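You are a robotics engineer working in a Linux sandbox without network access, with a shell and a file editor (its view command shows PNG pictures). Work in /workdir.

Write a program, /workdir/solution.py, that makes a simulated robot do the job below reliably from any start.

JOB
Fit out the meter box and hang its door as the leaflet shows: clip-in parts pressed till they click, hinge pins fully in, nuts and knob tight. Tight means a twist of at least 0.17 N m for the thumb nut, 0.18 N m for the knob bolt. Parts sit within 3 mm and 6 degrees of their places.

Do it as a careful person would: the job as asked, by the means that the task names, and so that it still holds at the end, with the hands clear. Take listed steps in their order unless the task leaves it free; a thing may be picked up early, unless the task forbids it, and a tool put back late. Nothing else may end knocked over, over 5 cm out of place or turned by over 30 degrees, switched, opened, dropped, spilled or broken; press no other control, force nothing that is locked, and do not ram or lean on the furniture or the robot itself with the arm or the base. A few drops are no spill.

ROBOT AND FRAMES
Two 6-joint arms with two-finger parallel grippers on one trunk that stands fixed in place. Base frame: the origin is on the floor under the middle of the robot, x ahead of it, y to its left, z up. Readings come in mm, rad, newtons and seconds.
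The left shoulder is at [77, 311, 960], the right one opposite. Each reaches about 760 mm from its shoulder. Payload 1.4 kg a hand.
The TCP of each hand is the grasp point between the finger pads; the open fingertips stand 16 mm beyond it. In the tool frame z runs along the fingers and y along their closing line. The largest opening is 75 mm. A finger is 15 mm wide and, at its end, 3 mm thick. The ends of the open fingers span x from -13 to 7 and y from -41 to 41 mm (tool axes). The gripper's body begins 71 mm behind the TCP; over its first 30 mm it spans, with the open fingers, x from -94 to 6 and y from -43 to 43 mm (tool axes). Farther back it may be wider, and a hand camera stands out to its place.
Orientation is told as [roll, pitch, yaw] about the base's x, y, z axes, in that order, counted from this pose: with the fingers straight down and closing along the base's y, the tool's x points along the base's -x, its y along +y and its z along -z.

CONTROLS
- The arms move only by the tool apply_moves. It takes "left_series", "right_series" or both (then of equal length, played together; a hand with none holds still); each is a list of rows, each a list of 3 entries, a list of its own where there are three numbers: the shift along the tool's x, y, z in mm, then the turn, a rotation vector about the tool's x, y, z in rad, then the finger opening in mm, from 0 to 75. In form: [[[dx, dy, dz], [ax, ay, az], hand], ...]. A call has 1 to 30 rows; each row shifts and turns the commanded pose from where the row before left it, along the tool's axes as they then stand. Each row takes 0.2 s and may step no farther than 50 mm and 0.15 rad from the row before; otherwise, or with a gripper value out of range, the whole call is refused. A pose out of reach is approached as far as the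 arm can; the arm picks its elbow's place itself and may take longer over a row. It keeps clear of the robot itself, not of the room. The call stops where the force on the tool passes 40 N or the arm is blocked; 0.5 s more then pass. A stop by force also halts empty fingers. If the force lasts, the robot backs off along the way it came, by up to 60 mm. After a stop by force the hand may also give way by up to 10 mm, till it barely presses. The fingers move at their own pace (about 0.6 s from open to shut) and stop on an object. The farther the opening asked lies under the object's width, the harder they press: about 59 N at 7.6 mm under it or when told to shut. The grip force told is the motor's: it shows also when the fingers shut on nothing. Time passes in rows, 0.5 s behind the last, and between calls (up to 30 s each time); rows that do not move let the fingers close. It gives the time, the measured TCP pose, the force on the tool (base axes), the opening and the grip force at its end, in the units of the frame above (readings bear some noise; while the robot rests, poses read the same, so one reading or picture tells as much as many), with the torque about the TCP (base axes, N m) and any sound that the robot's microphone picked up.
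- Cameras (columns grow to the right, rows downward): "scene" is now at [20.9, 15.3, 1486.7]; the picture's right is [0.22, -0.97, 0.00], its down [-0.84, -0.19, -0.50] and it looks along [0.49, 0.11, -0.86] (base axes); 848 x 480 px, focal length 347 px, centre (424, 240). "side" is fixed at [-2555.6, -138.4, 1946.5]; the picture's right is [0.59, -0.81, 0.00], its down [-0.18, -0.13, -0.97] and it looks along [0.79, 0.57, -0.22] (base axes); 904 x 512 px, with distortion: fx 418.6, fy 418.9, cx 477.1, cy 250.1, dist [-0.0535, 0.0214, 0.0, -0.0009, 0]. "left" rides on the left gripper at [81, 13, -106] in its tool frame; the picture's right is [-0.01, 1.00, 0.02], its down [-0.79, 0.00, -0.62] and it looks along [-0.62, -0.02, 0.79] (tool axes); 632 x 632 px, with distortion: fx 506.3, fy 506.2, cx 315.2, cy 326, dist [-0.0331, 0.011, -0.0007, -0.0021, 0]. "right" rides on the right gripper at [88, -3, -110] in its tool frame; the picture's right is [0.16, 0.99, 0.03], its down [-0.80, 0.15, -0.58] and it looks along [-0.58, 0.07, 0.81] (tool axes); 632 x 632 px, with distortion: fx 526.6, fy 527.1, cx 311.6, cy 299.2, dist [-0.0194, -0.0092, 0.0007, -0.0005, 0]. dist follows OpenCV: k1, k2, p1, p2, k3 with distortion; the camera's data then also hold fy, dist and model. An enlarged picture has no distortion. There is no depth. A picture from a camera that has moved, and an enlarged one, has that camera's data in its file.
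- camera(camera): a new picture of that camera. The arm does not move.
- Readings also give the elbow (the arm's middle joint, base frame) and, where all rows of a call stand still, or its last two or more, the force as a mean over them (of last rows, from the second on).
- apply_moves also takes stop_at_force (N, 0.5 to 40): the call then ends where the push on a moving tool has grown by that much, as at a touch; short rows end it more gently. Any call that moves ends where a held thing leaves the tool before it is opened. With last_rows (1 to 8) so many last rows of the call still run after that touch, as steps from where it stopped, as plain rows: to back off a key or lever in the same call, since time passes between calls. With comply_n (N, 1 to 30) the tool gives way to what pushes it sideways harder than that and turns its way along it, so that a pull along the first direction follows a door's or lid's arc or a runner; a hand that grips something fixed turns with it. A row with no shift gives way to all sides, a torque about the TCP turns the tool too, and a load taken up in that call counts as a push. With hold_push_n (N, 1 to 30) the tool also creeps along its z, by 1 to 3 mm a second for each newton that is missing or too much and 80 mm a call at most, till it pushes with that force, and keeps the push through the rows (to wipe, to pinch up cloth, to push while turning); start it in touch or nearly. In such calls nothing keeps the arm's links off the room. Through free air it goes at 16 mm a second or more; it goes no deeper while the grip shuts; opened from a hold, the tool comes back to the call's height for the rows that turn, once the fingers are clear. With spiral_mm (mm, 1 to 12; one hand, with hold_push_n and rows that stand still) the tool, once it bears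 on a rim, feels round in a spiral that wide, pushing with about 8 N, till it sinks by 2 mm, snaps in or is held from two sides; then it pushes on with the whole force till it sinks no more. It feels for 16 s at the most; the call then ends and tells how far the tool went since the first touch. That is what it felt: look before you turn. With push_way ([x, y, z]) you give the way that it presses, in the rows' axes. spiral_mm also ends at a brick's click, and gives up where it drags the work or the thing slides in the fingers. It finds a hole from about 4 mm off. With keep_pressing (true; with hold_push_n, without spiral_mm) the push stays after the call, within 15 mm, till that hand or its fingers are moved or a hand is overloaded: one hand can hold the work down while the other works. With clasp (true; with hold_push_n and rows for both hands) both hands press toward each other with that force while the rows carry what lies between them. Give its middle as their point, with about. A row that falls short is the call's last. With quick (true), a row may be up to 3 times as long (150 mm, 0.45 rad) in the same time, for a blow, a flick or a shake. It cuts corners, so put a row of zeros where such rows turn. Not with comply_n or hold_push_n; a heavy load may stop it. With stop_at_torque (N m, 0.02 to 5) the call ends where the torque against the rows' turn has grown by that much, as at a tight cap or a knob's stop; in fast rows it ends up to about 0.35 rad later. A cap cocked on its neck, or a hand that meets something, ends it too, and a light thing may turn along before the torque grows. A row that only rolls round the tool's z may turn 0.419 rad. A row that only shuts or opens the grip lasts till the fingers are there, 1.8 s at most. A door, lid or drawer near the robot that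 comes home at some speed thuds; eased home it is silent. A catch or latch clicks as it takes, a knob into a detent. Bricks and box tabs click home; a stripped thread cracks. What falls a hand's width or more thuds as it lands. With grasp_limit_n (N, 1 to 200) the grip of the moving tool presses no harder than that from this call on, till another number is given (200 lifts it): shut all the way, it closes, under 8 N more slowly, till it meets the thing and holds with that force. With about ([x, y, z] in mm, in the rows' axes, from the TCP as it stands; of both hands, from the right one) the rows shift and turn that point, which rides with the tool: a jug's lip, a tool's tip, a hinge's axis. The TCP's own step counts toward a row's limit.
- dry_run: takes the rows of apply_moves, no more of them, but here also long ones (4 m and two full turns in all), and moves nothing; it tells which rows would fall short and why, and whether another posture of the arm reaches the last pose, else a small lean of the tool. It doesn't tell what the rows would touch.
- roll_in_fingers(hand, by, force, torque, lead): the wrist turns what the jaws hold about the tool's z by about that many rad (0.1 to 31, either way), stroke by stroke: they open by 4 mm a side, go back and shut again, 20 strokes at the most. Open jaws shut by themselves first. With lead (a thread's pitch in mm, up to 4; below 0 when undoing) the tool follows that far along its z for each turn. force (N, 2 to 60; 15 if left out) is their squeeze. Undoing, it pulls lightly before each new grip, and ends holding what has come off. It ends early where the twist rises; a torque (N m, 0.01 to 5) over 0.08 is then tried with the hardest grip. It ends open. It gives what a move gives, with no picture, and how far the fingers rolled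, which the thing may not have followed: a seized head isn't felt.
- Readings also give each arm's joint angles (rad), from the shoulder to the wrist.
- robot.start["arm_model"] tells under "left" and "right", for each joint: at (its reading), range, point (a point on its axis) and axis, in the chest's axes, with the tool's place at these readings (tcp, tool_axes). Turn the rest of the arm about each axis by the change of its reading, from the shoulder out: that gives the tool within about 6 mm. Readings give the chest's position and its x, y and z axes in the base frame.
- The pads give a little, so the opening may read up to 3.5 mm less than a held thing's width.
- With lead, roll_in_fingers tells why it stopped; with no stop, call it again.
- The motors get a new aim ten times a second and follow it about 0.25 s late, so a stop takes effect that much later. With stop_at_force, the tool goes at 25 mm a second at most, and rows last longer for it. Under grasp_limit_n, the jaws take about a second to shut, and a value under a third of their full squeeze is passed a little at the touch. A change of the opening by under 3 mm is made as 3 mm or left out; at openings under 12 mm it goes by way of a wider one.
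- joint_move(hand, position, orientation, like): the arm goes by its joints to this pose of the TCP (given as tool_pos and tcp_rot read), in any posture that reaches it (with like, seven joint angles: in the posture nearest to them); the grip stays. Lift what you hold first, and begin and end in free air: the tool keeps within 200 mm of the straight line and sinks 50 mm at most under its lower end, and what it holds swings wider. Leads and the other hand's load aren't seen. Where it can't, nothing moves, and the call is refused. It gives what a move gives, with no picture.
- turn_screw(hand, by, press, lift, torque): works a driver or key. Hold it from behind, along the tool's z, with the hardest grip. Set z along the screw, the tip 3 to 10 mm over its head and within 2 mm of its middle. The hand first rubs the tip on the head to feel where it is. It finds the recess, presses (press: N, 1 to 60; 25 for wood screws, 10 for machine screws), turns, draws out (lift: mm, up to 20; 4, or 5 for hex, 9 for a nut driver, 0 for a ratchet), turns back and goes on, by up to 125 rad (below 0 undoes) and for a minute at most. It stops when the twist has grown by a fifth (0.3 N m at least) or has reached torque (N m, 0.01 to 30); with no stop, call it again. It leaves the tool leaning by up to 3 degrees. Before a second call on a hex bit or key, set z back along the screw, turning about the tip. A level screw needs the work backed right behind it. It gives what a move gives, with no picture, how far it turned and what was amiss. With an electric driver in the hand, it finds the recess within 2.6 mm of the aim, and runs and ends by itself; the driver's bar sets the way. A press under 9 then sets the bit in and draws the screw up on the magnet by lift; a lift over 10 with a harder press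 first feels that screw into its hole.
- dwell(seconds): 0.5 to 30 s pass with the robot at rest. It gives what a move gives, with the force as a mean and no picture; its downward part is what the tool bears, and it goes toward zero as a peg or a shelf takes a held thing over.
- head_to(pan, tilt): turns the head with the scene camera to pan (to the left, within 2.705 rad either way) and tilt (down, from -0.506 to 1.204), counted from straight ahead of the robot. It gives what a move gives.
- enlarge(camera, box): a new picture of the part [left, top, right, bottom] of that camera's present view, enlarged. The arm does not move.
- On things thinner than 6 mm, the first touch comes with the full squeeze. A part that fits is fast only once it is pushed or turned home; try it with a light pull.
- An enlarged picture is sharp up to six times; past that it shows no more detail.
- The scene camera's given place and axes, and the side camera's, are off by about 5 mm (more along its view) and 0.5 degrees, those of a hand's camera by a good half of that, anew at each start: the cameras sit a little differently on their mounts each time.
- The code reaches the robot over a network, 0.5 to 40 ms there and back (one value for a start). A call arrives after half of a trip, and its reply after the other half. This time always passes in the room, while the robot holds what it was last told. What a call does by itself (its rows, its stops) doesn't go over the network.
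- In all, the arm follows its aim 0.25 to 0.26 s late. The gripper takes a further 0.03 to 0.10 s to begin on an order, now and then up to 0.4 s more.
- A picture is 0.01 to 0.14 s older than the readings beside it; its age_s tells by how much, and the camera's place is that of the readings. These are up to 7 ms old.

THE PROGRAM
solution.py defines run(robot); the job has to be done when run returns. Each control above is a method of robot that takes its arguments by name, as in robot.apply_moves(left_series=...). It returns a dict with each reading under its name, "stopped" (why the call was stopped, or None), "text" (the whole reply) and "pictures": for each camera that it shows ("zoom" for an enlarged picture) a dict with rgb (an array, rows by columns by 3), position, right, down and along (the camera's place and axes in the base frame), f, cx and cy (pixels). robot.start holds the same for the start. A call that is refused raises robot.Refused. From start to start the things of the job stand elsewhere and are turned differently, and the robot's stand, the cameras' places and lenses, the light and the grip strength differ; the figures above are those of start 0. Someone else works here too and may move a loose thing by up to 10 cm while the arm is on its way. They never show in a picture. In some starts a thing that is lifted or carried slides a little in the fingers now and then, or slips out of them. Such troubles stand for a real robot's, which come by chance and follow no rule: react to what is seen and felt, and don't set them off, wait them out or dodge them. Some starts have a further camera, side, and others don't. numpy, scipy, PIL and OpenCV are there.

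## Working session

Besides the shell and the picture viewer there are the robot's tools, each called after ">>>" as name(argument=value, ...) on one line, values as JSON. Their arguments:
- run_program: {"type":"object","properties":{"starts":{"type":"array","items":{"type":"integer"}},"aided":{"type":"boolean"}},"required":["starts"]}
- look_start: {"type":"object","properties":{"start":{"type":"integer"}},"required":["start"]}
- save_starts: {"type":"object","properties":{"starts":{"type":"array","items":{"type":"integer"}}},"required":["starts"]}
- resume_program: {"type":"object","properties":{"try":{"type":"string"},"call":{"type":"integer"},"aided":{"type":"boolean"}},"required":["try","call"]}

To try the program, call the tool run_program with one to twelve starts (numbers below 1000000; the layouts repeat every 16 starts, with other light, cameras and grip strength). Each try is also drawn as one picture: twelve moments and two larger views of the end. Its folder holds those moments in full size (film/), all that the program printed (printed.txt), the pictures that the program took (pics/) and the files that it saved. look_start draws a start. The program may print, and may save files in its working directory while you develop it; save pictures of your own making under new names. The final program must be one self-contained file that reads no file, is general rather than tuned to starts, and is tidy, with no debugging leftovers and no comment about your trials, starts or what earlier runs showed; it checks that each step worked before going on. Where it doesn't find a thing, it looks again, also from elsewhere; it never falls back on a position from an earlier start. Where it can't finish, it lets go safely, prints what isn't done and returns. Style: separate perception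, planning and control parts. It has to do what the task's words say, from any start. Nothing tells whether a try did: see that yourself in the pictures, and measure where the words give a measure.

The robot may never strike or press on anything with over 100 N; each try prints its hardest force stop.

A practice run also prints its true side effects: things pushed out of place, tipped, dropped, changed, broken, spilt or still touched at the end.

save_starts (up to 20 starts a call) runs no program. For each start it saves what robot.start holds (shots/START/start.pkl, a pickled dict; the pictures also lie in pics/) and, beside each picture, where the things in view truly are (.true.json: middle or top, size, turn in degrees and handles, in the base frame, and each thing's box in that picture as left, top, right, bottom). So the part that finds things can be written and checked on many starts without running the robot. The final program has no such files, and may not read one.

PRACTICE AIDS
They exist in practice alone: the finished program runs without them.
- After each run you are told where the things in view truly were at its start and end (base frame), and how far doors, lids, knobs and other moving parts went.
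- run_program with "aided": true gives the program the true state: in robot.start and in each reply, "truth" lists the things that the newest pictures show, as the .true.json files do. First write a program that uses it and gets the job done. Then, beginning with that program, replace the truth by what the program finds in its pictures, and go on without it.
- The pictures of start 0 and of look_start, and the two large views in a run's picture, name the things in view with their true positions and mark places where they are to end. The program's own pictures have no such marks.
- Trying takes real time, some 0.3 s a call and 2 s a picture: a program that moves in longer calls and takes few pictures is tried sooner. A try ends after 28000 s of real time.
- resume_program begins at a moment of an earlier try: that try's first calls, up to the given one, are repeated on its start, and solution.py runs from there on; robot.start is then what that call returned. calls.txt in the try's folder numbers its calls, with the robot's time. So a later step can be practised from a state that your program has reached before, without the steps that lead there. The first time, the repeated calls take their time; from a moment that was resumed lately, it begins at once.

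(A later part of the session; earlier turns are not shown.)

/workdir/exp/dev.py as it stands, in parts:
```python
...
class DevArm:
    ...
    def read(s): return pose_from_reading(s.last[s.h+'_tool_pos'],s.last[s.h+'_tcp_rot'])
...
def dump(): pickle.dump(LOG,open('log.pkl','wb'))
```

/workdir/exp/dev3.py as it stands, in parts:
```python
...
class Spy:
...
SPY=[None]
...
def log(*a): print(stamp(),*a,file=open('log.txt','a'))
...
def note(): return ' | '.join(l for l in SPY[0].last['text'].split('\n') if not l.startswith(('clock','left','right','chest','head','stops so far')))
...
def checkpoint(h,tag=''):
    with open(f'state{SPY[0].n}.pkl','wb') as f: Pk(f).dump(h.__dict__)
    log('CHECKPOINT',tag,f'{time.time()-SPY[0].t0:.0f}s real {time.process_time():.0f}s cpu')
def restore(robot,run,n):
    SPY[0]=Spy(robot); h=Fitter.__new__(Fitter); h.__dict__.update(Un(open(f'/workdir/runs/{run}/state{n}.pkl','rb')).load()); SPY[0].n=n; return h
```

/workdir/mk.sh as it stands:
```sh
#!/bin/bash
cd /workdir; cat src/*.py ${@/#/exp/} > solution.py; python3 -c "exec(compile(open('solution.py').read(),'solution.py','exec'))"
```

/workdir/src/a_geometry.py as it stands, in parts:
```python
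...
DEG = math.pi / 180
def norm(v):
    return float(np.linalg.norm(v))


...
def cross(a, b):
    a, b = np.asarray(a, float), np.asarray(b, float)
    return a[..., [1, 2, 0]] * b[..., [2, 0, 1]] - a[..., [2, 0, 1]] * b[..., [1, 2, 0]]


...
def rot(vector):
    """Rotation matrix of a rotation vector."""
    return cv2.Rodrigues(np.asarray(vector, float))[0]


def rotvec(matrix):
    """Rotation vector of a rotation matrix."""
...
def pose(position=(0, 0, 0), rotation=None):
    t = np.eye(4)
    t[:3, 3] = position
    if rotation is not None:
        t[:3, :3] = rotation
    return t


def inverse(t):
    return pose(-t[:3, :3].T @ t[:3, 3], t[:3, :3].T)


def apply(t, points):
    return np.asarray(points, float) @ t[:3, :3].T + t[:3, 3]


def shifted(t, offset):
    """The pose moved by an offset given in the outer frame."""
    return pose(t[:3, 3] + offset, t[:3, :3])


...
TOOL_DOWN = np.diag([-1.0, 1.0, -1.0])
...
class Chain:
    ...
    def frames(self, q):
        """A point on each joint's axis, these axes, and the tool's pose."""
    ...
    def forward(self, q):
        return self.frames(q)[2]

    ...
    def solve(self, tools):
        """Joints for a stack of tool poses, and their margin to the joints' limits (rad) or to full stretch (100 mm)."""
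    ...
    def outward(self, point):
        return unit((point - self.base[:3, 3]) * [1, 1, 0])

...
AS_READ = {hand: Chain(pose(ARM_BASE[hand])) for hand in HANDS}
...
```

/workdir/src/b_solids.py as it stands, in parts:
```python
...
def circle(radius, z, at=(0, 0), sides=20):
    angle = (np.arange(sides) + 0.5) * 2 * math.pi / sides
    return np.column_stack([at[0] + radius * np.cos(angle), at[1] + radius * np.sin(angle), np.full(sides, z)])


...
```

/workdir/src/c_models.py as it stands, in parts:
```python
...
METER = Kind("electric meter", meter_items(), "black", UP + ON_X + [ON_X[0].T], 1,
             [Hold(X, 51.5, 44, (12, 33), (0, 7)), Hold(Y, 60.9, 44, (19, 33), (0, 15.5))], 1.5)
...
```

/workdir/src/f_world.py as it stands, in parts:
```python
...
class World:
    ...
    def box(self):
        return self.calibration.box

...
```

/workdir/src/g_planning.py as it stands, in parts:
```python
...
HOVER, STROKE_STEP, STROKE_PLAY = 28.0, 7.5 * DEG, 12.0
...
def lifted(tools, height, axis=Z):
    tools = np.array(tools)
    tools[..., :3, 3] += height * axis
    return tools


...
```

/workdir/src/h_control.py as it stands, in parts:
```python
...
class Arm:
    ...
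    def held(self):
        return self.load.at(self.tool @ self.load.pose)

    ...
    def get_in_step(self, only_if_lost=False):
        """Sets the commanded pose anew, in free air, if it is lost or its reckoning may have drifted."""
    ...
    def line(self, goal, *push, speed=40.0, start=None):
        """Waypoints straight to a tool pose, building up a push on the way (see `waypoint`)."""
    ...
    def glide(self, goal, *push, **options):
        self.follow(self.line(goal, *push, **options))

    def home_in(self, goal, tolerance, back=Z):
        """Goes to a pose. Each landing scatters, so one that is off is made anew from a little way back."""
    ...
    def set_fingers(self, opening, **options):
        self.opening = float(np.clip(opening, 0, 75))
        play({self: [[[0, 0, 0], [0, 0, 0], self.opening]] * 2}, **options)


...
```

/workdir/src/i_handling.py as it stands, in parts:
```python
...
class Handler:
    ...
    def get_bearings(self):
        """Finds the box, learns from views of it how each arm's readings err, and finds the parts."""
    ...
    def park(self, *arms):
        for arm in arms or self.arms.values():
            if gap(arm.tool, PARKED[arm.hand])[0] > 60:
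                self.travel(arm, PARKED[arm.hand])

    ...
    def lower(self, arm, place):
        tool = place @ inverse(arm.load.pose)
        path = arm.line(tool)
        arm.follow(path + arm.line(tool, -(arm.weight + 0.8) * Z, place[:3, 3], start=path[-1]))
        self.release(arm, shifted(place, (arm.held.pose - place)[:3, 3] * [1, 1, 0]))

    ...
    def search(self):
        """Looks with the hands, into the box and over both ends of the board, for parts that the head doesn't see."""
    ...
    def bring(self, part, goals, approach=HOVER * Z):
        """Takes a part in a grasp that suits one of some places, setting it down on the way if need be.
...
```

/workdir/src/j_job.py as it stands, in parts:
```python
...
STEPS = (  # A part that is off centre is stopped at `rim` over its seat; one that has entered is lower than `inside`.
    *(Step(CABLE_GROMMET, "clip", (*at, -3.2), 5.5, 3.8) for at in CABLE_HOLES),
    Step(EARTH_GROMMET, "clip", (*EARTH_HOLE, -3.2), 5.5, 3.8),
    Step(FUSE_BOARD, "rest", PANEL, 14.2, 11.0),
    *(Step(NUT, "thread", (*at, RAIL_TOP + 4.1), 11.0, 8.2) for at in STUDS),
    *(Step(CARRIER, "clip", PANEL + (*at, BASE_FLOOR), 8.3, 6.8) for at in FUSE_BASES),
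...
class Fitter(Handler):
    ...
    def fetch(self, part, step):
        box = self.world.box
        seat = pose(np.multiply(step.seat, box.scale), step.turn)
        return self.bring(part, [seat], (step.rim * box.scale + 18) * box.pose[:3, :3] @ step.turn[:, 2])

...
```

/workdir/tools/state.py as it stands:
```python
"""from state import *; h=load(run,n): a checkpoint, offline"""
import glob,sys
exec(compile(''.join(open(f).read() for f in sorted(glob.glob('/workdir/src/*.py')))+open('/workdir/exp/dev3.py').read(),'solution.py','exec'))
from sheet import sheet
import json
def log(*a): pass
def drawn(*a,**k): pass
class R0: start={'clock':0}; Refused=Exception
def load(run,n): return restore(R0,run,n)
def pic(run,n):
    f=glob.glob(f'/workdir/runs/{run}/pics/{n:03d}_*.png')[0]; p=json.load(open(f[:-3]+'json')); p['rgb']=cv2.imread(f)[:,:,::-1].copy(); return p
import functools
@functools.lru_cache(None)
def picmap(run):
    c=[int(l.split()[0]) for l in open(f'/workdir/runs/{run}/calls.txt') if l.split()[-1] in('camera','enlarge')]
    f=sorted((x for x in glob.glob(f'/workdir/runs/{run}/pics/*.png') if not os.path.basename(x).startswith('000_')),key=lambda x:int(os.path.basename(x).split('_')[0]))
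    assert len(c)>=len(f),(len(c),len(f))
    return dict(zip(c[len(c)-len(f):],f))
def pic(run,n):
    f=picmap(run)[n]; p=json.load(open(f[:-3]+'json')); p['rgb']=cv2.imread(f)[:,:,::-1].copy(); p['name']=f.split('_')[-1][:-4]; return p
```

```bash
cd /workdir && cat > exp/e21.py <<'EOF'

def run(robot):
    SPY[0]=robot=Spy(robot); h=Fitter(robot); dry=[]; seed=int(abs(robot.start['left_tool_pos'][0])*1000); rng=np.random.default_rng(seed)
    h.get_bearings(); checkpoint(h)
    w=h.world
    def st(tag,arm): print(tag,'lead',(arm.posture.lead/DEG).round(1),'cmd-read',(arm.command-AS_READ[arm.hand].forward(arm.posture.reading))[:3,3].round(1),'read',SPY[0].last[arm.hand+'_tool_pos'],'F',SPY[0].last[arm.hand+'_wrist_force'],file=open('st.txt','a'))
    part=next(p for p in w.parts if p.kind is METER)
    arm,place=h.fetch(part,next(s for s in STEPS if s.kind is METER)); place=lifted(arm.held.pose,-HOVER); tool=place@inverse(arm.load.pose)
    for force in (2,4,7):
        arm.glide(tool); arm.glide(tool,-(arm.weight+force)*Z,place[:3,3]); st(f'push {force}',arm); cmd=arm.command
        try: arm.set_fingers(arm.width+10)
        except Trouble: print(note(),file=open('st.txt','a'))
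        st('opened',arm); arm.command=cmd if arm.calls<1e9 else arm.command
        arm.target,arm.torques=arm.joints,np.zeros(6); arm.glide(lifted(tool,12)); st('lifted',arm); arm.glide(lifted(tool,4)); st('lowered',arm)
        arm.calls=math.inf; arm.get_in_step(); arm.home_in(tool,1.6); st('home',arm)
        for k in range(3):
            arm.set_fingers(0); st('shut',arm); arm.set_fingers(arm.width+10); st('open',arm)
        arm.set_fingers(0); arm.glide(lifted(tool,10))
    h.lower(arm,place); h.park()
    t0=time.time()
    for hand,arm in h.arms.items():
        arm.calls=math.inf; arm.get_in_step(); C=AS_READ[hand]; q0=C.solve(arm.command)[0]
        for k in range(110):
            s=1 if hand=='left' else -1
            while True:
                p=np.array([rng.uniform(200,420),s*rng.uniform(-400,520),rng.uniform(730,950)]); o=C.outward(p); l=rng.uniform(0,1.45)
                T=pose(p,rot(Z*rng.uniform(-1.1,1.1))@rot(cross(o,Z)*l)@rot(Z*rng.uniform(-2,2))@TOOL_DOWN); a=rng.uniform(0,1.57); d=np.array([math.cos(a),0,math.sin(a)])
                Ts=np.array([shifted(T,d*x) for x in np.linspace(115,0,24)]); q,m=C.solve(Ts)
                if m.min()<.05: continue
                def deep(q): P=np.vstack([C.frames(q)[0][3:],apply(C.forward(q),w.calibration.mounts[hand][:3,3])]); return np.hypot(np.maximum(P[:,0]-140,0),np.maximum(P[:,2]-850,0)).min()
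                if deep(q[-1])<40 and deep(q[0])>85: break
            rows=[]; c=arm.command
            for T in [C.forward(q0+(q[0]-q0)*x) for x in np.arange(1,7)/7]+list(Ts):
                ch=inverse(c)@T; c=T; rows.append([ch[:3,3].tolist(),rotvec(ch).tolist(),30])
            try: dry.append((hand,q,w.calibration.mounts[hand],robot.dry_run(**{hand+'_series':rows})['text']))
            except robot.Refused as e: print(e)
    pickle.dump(dry,open('log.pkl','wb')); print(time.time()-t0,dry[0][3][:300])
EOF
./mk.sh dev3.py e21.py
```

```text
(no output)
```

>>> run_program(starts=[23,17], aided=true)

```text
start 23: the program crashed; ended at 102 s after 50 calls; force stops 0; side effects: none; picture: runs/040_start23/film.png
truly, at the start (base frame, mm): fuse board middle [627.0, -325.0, 758.0], turned 88.0 degrees; case door middle [648.0, 264.0, 769.0], turned 86.0 degrees; hinge pin middle [459.0, 351.0, 769.0], turned 89.0 degrees; hinge pin middle [504.0, 348.0, 769.0], turned 89.0 degrees; cable grommet middle [372.0, -140.0, 743.0], turned -104.0 degrees; cable grommet middle [414.0, -117.0, 757.0], turned -53.0 degrees; earth grommet middle [472.0, 174.0, 757.0], turned -38.0 degrees; thumb nut middle [448.0, -71.0, 756.0], turned -175.0 degrees; thumb nut middle [396.0, 48.0, 742.0], turned -10.0 degrees; fuse carrier middle [434.0, -454.0, 747.0], turned -42.0 degrees; fuse carrier middle [401.0, -272.0, 755.0], turned 14.0 degrees; fuse carrier middle [486.0, -315.0, 755.0], turned 168.0 degrees; neutral link middle [439.0, -335.0, 758.0], turned 159.0 degrees; main switch middle [460.0, -393.0, 757.0], turned 4.0 degrees; electric meter middle [504.0, -218.0, 765.0], turned -168.0 degrees; terminal cover middle [369.0, -403.0, 752.0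], turned -2.0 degrees
truly, at the end (base frame, mm): fuse board middle [627.0, -325.0, 758.0], turned 88.0 degrees; case door middle [648.0, 264.0, 769.0], turned 86.0 degrees; hinge pin middle [459.0, 351.0, 769.0], turned 89.0 degrees; hinge pin middle [504.0, 348.0, 769.0], turned 89.0 degrees; cable grommet middle [372.0, -140.0, 743.0], turned -104.0 degrees; cable grommet middle [414.0, -117.0, 757.0], turned -53.0 degrees; earth grommet middle [472.0, 174.0, 757.0], turned -38.0 degrees; thumb nut middle [448.0, -71.0, 756.0], turned -175.0 degrees; thumb nut middle [396.0, 48.0, 742.0], turned -10.0 degrees; fuse carrier middle [434.0, -454.0, 747.0], turned -42.0 degrees; fuse carrier middle [401.0, -272.0, 755.0], turned 14.0 degrees; fuse carrier middle [486.0, -315.0, 755.0], turned 168.0 degrees; neutral link middle [439.0, -335.0, 758.0], turned 159.0 degrees; main switch middle [460.0, -393.0, 757.0], turned 4.0 degrees; electric meter middle [504.0, -218.0, 765.0], turned -168.0 degrees; terminal cover middle [369.0, -403.0, 752.0], turned -2.0 degrees
[50 102s] TROUBLE no grasp takes the electric meter to its place
Traceback (most recent call last):
  File "solution.py", line 2655, in run
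    arm,place=h.fetch(part,next(s for s in STEPS if s.kind is METER)); place=lifted(arm.held.pose,-HOVER); tool=place@inverse(arm.load.pose)
              ~~~~~~~^^^^^^^^^^^^^^^^^^^^^^^^^^^^^^^^^^^^^^^^^^^^^^^^
  File "solution.py", line 2407, in fetch
    return self.bring(part, [seat], (step.rim * box.scale + 18) * box.pose[:3, :3] @ step.turn[:, 2])
           ~~~~~~~~~~^^^^^^^^^^^^^^^^^^^^^^^^^^^^^^^^^^^^^^^^^^^^^^^^^^^^^^^^^^^^^^^^^^^^^^^^^^^^^^^^
  File "solution.py", line 2254, in bring
    raise Trouble(f"no grasp takes the {part.kind.name} to its place")
<run_path>.Trouble: no grasp takes the electric meter to its place

start 17: the program crashed; ended at 92 s after 57 calls; force stops 0; side effects: none; picture: runs/040_start17/film.png
truly, at the start (base frame, mm): fuse board middle [657.0, -399.0, 758.0], turned 86.0 degrees; case door middle [671.0, 209.0, 769.0], turned 77.0 degrees; hinge pin middle [506.0, 290.0, 770.0], turned 86.0 degrees; hinge pin middle [551.0, 284.0, 770.0], turned 12.0 degrees; cable grommet middle [402.0, -128.0, 743.0], turned 7.0 degrees; cable grommet middle [567.0, -241.0, 757.0], turned -157.0 degrees; earth grommet middle [420.0, -52.0, 743.0], turned 128.0 degrees; thumb nut middle [521.0, 109.0, 757.0], turned -51.0 degrees; thumb nut middle [372.0, -370.0, 743.0], turned -119.0 degrees; fuse carrier middle [416.0, -246.0, 756.0], turned 112.0 degrees; fuse carrier middle [397.0, -404.0, 756.0], turned -43.0 degrees; fuse carrier middle [473.0, -385.0, 756.0], turned 53.0 degrees; neutral link middle [435.0, -420.0, 758.0], turned 77.0 degrees; main switch middle [518.0, -460.0, 768.0], turned 56.0 degrees; electric meter middle [525.0, -312.0, 765.0], turned -149.0 degrees; terminal cover middle [547.0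, -399.0, 757.0], turned 106.0 degrees
truly, at the end (base frame, mm): fuse board middle [657.0, -399.0, 758.0], turned 86.0 degrees; case door middle [671.0, 209.0, 769.0], turned 77.0 degrees; hinge pin middle [506.0, 290.0, 770.0], turned 86.0 degrees; hinge pin middle [551.0, 284.0, 770.0], turned 12.0 degrees; cable grommet middle [402.0, -128.0, 743.0], turned 7.0 degrees; cable grommet middle [567.0, -241.0, 757.0], turned -157.0 degrees; earth grommet middle [420.0, -52.0, 743.0], turned 128.0 degrees; thumb nut middle [521.0, 109.0, 757.0], turned -51.0 degrees; thumb nut middle [372.0, -370.0, 743.0], turned -119.0 degrees; fuse carrier middle [416.0, -246.0, 756.0], turned 112.0 degrees; fuse carrier middle [397.0, -404.0, 756.0], turned -43.0 degrees; fuse carrier middle [473.0, -385.0, 756.0], turned 53.0 degrees; neutral link middle [435.0, -420.0, 758.0], turned 77.0 degrees; main switch middle [518.0, -460.0, 768.0], turned 56.0 degrees; electric meter middle [525.0, -312.0, 765.0], turned -149.0 degrees; terminal cover middle [547.0, -399.0, 757.0], turned 106.0 degrees
[57 92s] TROUBLE no grasp takes the electric meter to its place
Traceback (most recent call last):
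  File "solution.py", line 2655, in run
    arm,place=h.fetch(part,next(s for s in STEPS if s.kind is METER)); place=lifted(arm.held.pose,-HOVER); tool=place@inverse(arm.load.pose)
              ~~~~~~~^^^^^^^^^^^^^^^^^^^^^^^^^^^^^^^^^^^^^^^^^^^^^^^^
  File "solution.py", line 2407, in fetch
    return self.bring(part, [seat], (step.rim * box.scale + 18) * box.pose[:3, :3] @ step.turn[:, 2])
           ~~~~~~~~~~^^^^^^^^^^^^^^^^^^^^^^^^^^^^^^^^^^^^^^^^^^^^^^^^^^^^^^^^^^^^^^^^^^^^^^^^^^^^^^^^
  File "solution.py", line 2254, in bring
    raise Trouble(f"no grasp takes the {part.kind.name} to its place")
<run_path>.Trouble: no grasp takes the electric meter to its place
```

```bash
cd /workdir && python3 - <<'EOF'
s=open('exp/e21.py').read()
s=s.replace("SPY[0]=robot=Spy(robot); h=Fitter(robot);","h=restore(robot,'040_start23',50); robot=SPY[0];").replace("    h.get_bearings(); checkpoint(h)\n","")
s=s.replace("h.fetch(part,next(s for s in STEPS if s.kind is METER))","h.bring(part,[inverse(w.box.pose)@part.body.pose])").replace("range(110)","range(160)")
open('exp/e21.py','w').write(s)
EOF
./mk.sh dev3.py e21.py
```

```text
(no output)
```

>>> resume_program(try="040_start23", call=50, aided=true)

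```text
start 23: the program ran to its end; ended at 219 s after 391 calls; force stops 0; side effects: none; picture: runs/041_start23/film.png
truly, at the start (base frame, mm): fuse board middle [627.0, -325.0, 758.0], turned 88.0 degrees; case door middle [648.0, 264.0, 769.0], turned 86.0 degrees; hinge pin middle [459.0, 351.0, 769.0], turned 89.0 degrees; hinge pin middle [504.0, 348.0, 769.0], turned 89.0 degrees; cable grommet middle [372.0, -140.0, 743.0], turned -104.0 degrees; cable grommet middle [414.0, -117.0, 757.0], turned -53.0 degrees; earth grommet middle [472.0, 174.0, 757.0], turned -38.0 degrees; thumb nut middle [448.0, -71.0, 756.0], turned -175.0 degrees; thumb nut middle [396.0, 48.0, 742.0], turned -10.0 degrees; fuse carrier middle [434.0, -454.0, 747.0], turned -42.0 degrees; fuse carrier middle [401.0, -272.0, 755.0], turned 14.0 degrees; fuse carrier middle [486.0, -315.0, 755.0], turned 168.0 degrees; neutral link middle [439.0, -335.0, 758.0], turned 159.0 degrees; main switch middle [460.0, -393.0, 757.0], turned 4.0 degrees; electric meter middle [504.0, -218.0, 765.0], turned -168.0 degrees; terminal cover middle [369.0, -403.0, 752.0], turned -2.0 degrees
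truly, at the end (base frame, mm): fuse board middle [627.0, -325.0, 758.0], turned 88.0 degrees; case door middle [648.0, 264.0, 769.0], turned 86.0 degrees; hinge pin middle [459.0, 351.0, 769.0], turned 124.0 degrees; hinge pin middle [504.0, 348.0, 769.0], turned 124.0 degrees; cable grommet middle [372.0, -140.0, 743.0], turned -104.0 degrees; cable grommet middle [414.0, -117.0, 757.0], turned -53.0 degrees; earth grommet middle [472.0, 174.0, 757.0], turned -38.0 degrees; thumb nut middle [448.0, -71.0, 756.0], turned -175.0 degrees; thumb nut middle [396.0, 48.0, 742.0], turned -10.0 degrees; fuse carrier middle [434.0, -454.0, 747.0], turned -42.0 degrees; fuse carrier middle [401.0, -272.0, 755.0], turned 14.0 degrees; fuse carrier middle [486.0, -315.0, 755.0], turned 168.0 degrees; neutral link middle [439.0, -335.0, 758.0], turned 159.0 degrees; main switch middle [460.0, -393.0, 757.0], turned 4.0 degrees; electric meter middle [502.0, -219.0, 765.0], turned -169.0 degrees; terminal cover middle [369.0, -403.0, 752.0], turned -2.0 degrees
42.83157539367676 left hand would fall short: row 23, 24, 25, 26, 27, 28, 29, 30 (row 23: the arm would meet the robot's body; short by 5.0 mm and 0.0 rad; no clear posture reaches the last pose from here; it does with the tool turned by [-0.227, -0.052, -0.122] rad about the base axes)
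```

```bash
cd /workdir && sed 's/  */ /g' runs/041_start23/st.txt | grep -v "^shut" | cut -c1-330; python3 - <<'EOF'
import pickle,re,collections
d=pickle.load(open('/workdir/runs/041_start23/log.pkl','rb'))
c=collections.Counter()
for h,q,m,t in d:
    k=re.search(r'\(row (\d+): ([^;]*)',t); c[(k.group(2),int(k.group(1))>7) if k else t[:40]]+=1
print(c)
EOF
```

```text
push 2 lead [ 0.5 1.8 -0. -0.9 0.1 0.4] cmd-read [ -2.9 3.4 -13.5] read [505.7, -219.5, 782.6] F [-2.5, -2.4, 3.8]
opened lead [ 0.6 1.1 0. -0.7 0.2 0.4] cmd-read [-1.8 3.9 -8.5] read [504.6, -220.0, 777.6] F [-0.4, -0.3, 0.9]
lifted lead [ 0.4 -0.7 -1.1 0.7 0.5 0.3] cmd-read [ 4.8 3.3 10.3] read [507.4, -219.2, 797.3] F [0.5, 0.7, -0.5]
lowered lead [ 0.2 0.8 0.3 -0.6 -0.1 0.2] cmd-read [-2.5 1.4 -7.4] read [506.7, -216.7, 787.2] F [0.3, -0.3, 0.1]
home lead [-0.1 0.7 0.3 -0.4 -0.2 -0.2] cmd-read [-2. -1. -6.8] read [506.8, -220.8, 780.5] F [-0.6, -0.4, 1.7]
open lead [-0.1 0.7 0.3 -0.3 -0.2 -0.3] cmd-read [-2.2 -1.2 -6.5] read [507.0, -220.6, 780.2] F [2.3, 0.1, 1.4]
open lead [-0.1 0.7 0.3 -0.4 -0.2 -0.3] cmd-read [-2.3 -1.2 -6.5] read [507.1, -220.6, 780.2] F [1.7, 0.7, 0.3]
open lead [-0.2 0.7 0.3 -0.3 -0.3 -0.2] cmd-read [-2.3 -1.2 -6.5] read [507.1, -220.6, 780.2] F [1.4, 1.2, 1.4]
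push 4 lead [ 0.3 1.5 1.3 0.3 -0.8 -0.4] cmd-read [-15.2 0.8 -17.2] read [507.4, -217.3, 779.1] F [0.5, -1.3, 6.5]
opened lead [ 0.3 0.7 1.2 0. -0.7 -0.3] cmd-read [-10.3 1.6 -10. ] read [502.5, -218.1, 771.9] F [1.0, 0.3, 0.1]
lifted lead [ 0.3 -1.3 -0.2 0.3 0.3 -0.2] cmd-read [ 3. 2.1 10.8] read [509.8, -217.9, 796.9] F [2.1, -0.1, -0.8]
lowered lead [ 0.2 1. 0.3 -0.3 -0.3 0.2] cmd-read [-4.2 1. -9.3] read [508.4, -216.5, 789.2] F [-0.6, -0.6, 0.3]
home lead [-0.1 0.6 0.6 -0.6 -0.2 0.4] cmd-read [-3.6 -1.5 -6.9] read [507.9, -220.7, 781.6] F [-0.2, 0.8, 1.8]
open lead [-0.1 0.7 0. 0. -0.2 0.4] cmd-read [-2.8 -1.2 -5.4] read [507.1, -221.0, 780.1] F [-2.7, 0.1, 1.2]
open lead [-0.2 0.6 -0. 0.1 -0.2 0.4] cmd-read [-2.3 -1.3 -4.5] read [506.6, -220.9, 779.2] F [-1.3, -1.0, 1.0]
open lead [-0.2 0.5 0. -0.1 -0.2 0.4] cmd-read [-1.8 -1. -4.1] read [506.1, -221.2, 778.8] F [-1.1, 0.3, 0.3]
push 7 lead [ 0.4 3. 0.3 0.4 -1. 0.2] cmd-read [-15. 2.4 -23.9] read [504.0, -218.6, 777.3] F [-2.8, -1.2, 6.6]
opened lead [ 0.6 1.6 0.5 0.2 -0.4 0.2] cmd-read [-10.2 3.2 -13.6] read [499.2, -219.4, 767.0] F [-2.0, -2.1, 3.2]
lifted lead [ 0.2 -1.2 -0.3 0.2 0.5 -0.4] cmd-read [ 4.1 1.7 10.4] read [508.7, -217.5, 797.3] F [0.9, 0.4, -1.1]
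lowered lead [ 0.1 0.4 0.7 -0.8 -0.4 -0.4] cmd-read [-2.3 1.6 -6.2] read [507.2, -217.2, 786.1] F [-1.3, -0.4, 0.4]
home lead [-0.2 0.8 0.2 -0.1 -0.3 -0.4] cmd-read [-2.6 -1.7 -6.8] read [507.9, -220.9, 780.3] F [-0.4, 0.5, 0.6]
open lead [-0.2 0.5 0.2 -0.4 -0.3 -0.4] cmd-read [-0.9 -0.9 -5.1] read [506.2, -221.7, 778.6] F [-0.2, 0.0, 1.1]
open lead [-0.2 0.6 0.1 -0.4 -0.3 -0.3] cmd-read [-0.8 -0.8 -4.9] read [506.1, -221.8, 778.4] F [-1.2, -0.4, 0.9]
open lead [-0.2 0.6 0.1 -0.4 -0.3 -0.3] cmd-read [-0.8 -0.8 -4.9] read [506.1, -221.8, 778.4] F [-1.8, 0.5, 1.0]
Counter({("the arm would meet the robot's body", True): 208, 'every row is in reach': 104, ('the arm would meet the other arm', True): 3, ('the arm would meet the other arm', False): 3, ("the arm would meet the robot's body", False): 2})
```

```bash
cd /workdir/tools && export OMP_NUM_THREADS=1 && grep -n "def gripper_balls" -A28 ../src/c_models.py; cat > a_body.py <<'EOF'
from state import *
from scipy.optimize import least_squares
d=pickle.load(open('/workdir/runs/041_start23/log.pkl','rb'))
names=['mid fore','j4','wrist','ax-130','ax-100','ax-75','cam','stalk','tcp','bodyx-90','bodyx0','y+40','y-40']
def pts(h,q,m):
    P,A,T=AS_READ[h].frames(q)
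    return np.vstack([P[2]*.25+P[3]*.75,P[3],P[4],apply(T,[(-44,0,-130),(-44,0,-100),(-44,0,-75),m[:3,3],(30,0,-115),(0,0,0),(-90,0,-85),(0,0,-85),(-44,40,-85),(-44,-40,-85)])])
B=[];F=[]
for h,q,m,t in d:
    k=re.search(r'\(row (\d+): ([^;]*)',t)
    if not k: F+=[pts(h,x,m) for x in q[::-4]]
    elif 'body' in k.group(2) and int(k.group(1))>7:
        i=int(k.group(1))-7; B.append(pts(h,(q[i]+q[i-1])/2,m)); F+=[pts(h,x,m) for x in q[:i][::-4]]
B=np.array(B);F=np.array(F); np.savez('/workdir/data/body.npz',B=B,F=F)
def dist(P,a,b,c):
    v=np.stack([P[...,0]-a,np.abs(P[...,1])-c,P[...,2]-b],-1); return np.linalg.norm(np.maximum(v,0),axis=-1)+np.minimum(v.max(-1),0)
def res(x): return np.concatenate([(dist(B,*x[:3])-x[3:]).min(1),np.minimum((dist(F,*x[:3])-x[3:]).min(1),0)])
rng=np.random.default_rng(0); best=None
for k in range(30):
    r=least_squares(res,np.r_[rng.uniform(130,190),rng.uniform(820,880),420,rng.uniform(10,50,len(names))],loss='soft_l1',f_scale=3)
    if best is None or r.cost<best.cost: best=r
x=best.x; e=(dist(B,*x[:3])-x[3:]); print(x[:3].round(),{n:(round(r),int((e.argmin(1)==i).sum())) for i,(n,r) in enumerate(zip(names,x[3:]))}); e=e.min(1)
print(np.percentile(e,[0,5,25,50,75,95,98,100]).round(1),(dist(F,*x[:3])-x[3:]).min().round(1))
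for i in np.argsort(-e)[:6]: print(round(e[i]),B[i][[1,2,6,8]].round().tolist())
EOF
python3 a_body.py
```

```text
209:def gripper_balls(opening, camera=(90, 0, -118)):
210-    """Balls (x, y, z, radius) that cover the gripper and its camera, for checking clearances."""
211-    balls = []
212-    for side in (-1, 1):
213-        rings = finger_rings(opening, side)
214-        rings[0][:, 2] = FINGERTIP
215-        for k, (step, radius) in enumerate(((3.5, 0.0), (6.5, 1.0), (12.0, 3.0), (16.0, 4.0))):
216-            for share in np.arange(0, 1, step / (rings[k][0, 2] - rings[k + 1][0, 2])):
217-                ring = rings[k] + share * (rings[k + 1] - rings[k])
218-                for a, b in zip(ring, np.roll(ring, -1, 0)):
219-                    count = math.ceil(norm(b - a) / (2 * step))
220-                    balls += [(*(a + (b - a) * i / count), radius) for i in range(count)]
221-    balls += [(x, y, -75, 13) for x in (-80, -60, -40, -20, -2) for y in (-33, -11, 11, 33)]
222-    balls += [(-44, 0, z, 33) for z in (-100, -125, -150, -175)] + [(-78, 0, -95, 22), (*camera, 17)]
223-    balls += [(*(np.array([-15, 0, camera[2]]) * (1 - t) + np.array(camera) * t), 8) for t in np.arange(0.1, 1, 0.1)]
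224-    return np.array(balls, float)
[162. 843. 426.] {'mid fore': (35, 0), 'j4': (56, 3), 'wrist': (40, 4), 'ax-130': (-19, 0), 'ax-100': (34, 0), 'ax-75': (63, 5), 'cam': (23, 178), 'stalk': (20, 1), 'tcp': (46, 6), 'bodyx-90': (1, 0), 'bodyx0': (42, 5), 'y+40': (29, 4), 'y-40': (34, 2)}
[-34.   -5.6  -1.8   1.2   5.   10.6  17.7  29.6] -31.6
30 [[147.0, -234.0, 1094.0], [163.0, -222.0, 1023.0], [119.0, -244.0, 896.0], [237.0, -304.0, 891.0]]
25 [[152.0, -269.0, 1032.0], [194.0, -254.0, 972.0], [125.0, -339.0, 891.0], [236.0, -410.0, 913.0]]
21 [[144.0, -146.0, 1071.0], [148.0, -139.0, 997.0], [100.0, -218.0, 898.0], [227.0, -205.0, 860.0]]
21 [[148.0, 100.0, 1031.0], [157.0, 142.0, 971.0], [118.0, 250.0, 899.0], [241.0, 232.0, 851.0]]
18 [[84.0, -200.0, 1065.0], [96.0, -147.0, 1015.0], [107.0, -184.0, 885.0], [215.0, -108.0, 897.0]]
14 [[147.0, 330.0, 1057.0], [190.0, 345.0, 998.0], [122.0, 365.0, 881.0], [253.0, 369.0, 840.0]]
```

```bash
cd /workdir/tools && python3 - <<'EOF'
import numpy as np,cv2
D=np.load('/workdir/data/body.npz');B,F=D['B'],D['F']
ims=[]
for i,(z0,z1) in ((6,(680,960)),(2,(760,1040)),(1,(760,1040))):
    im=np.full((560,440,3),255,np.uint8); u=lambda p:(int((p[0]-70)*2),int((z1-p[2])*2))
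    for x in range(100,300,50): cv2.line(im,((x-70)*2,0),((x-70)*2,560),(200,200,200)); cv2.putText(im,str(x),((x-70)*2,12),0,.4,0)
    for z in range(700,1050,50): cv2.line(im,(0,(z1-z)*2),(440,(z1-z)*2),(200,200,200)); cv2.putText(im,str(z),(0,(z1-z)*2),0,.4,0)
    for p in F[:,i]:
        if abs(p[1])<400: cv2.circle(im,u(p),1,(0,160,0),-1)
    for p in B[:,i]: cv2.circle(im,u(p),2,(0,0,255) if abs(p[1])<400 else (255,0,0),-1)
    ims.append(im)
cv2.imwrite('/tmp/s.png',np.hstack(ims))
EOF
```

```text
(no output)
```

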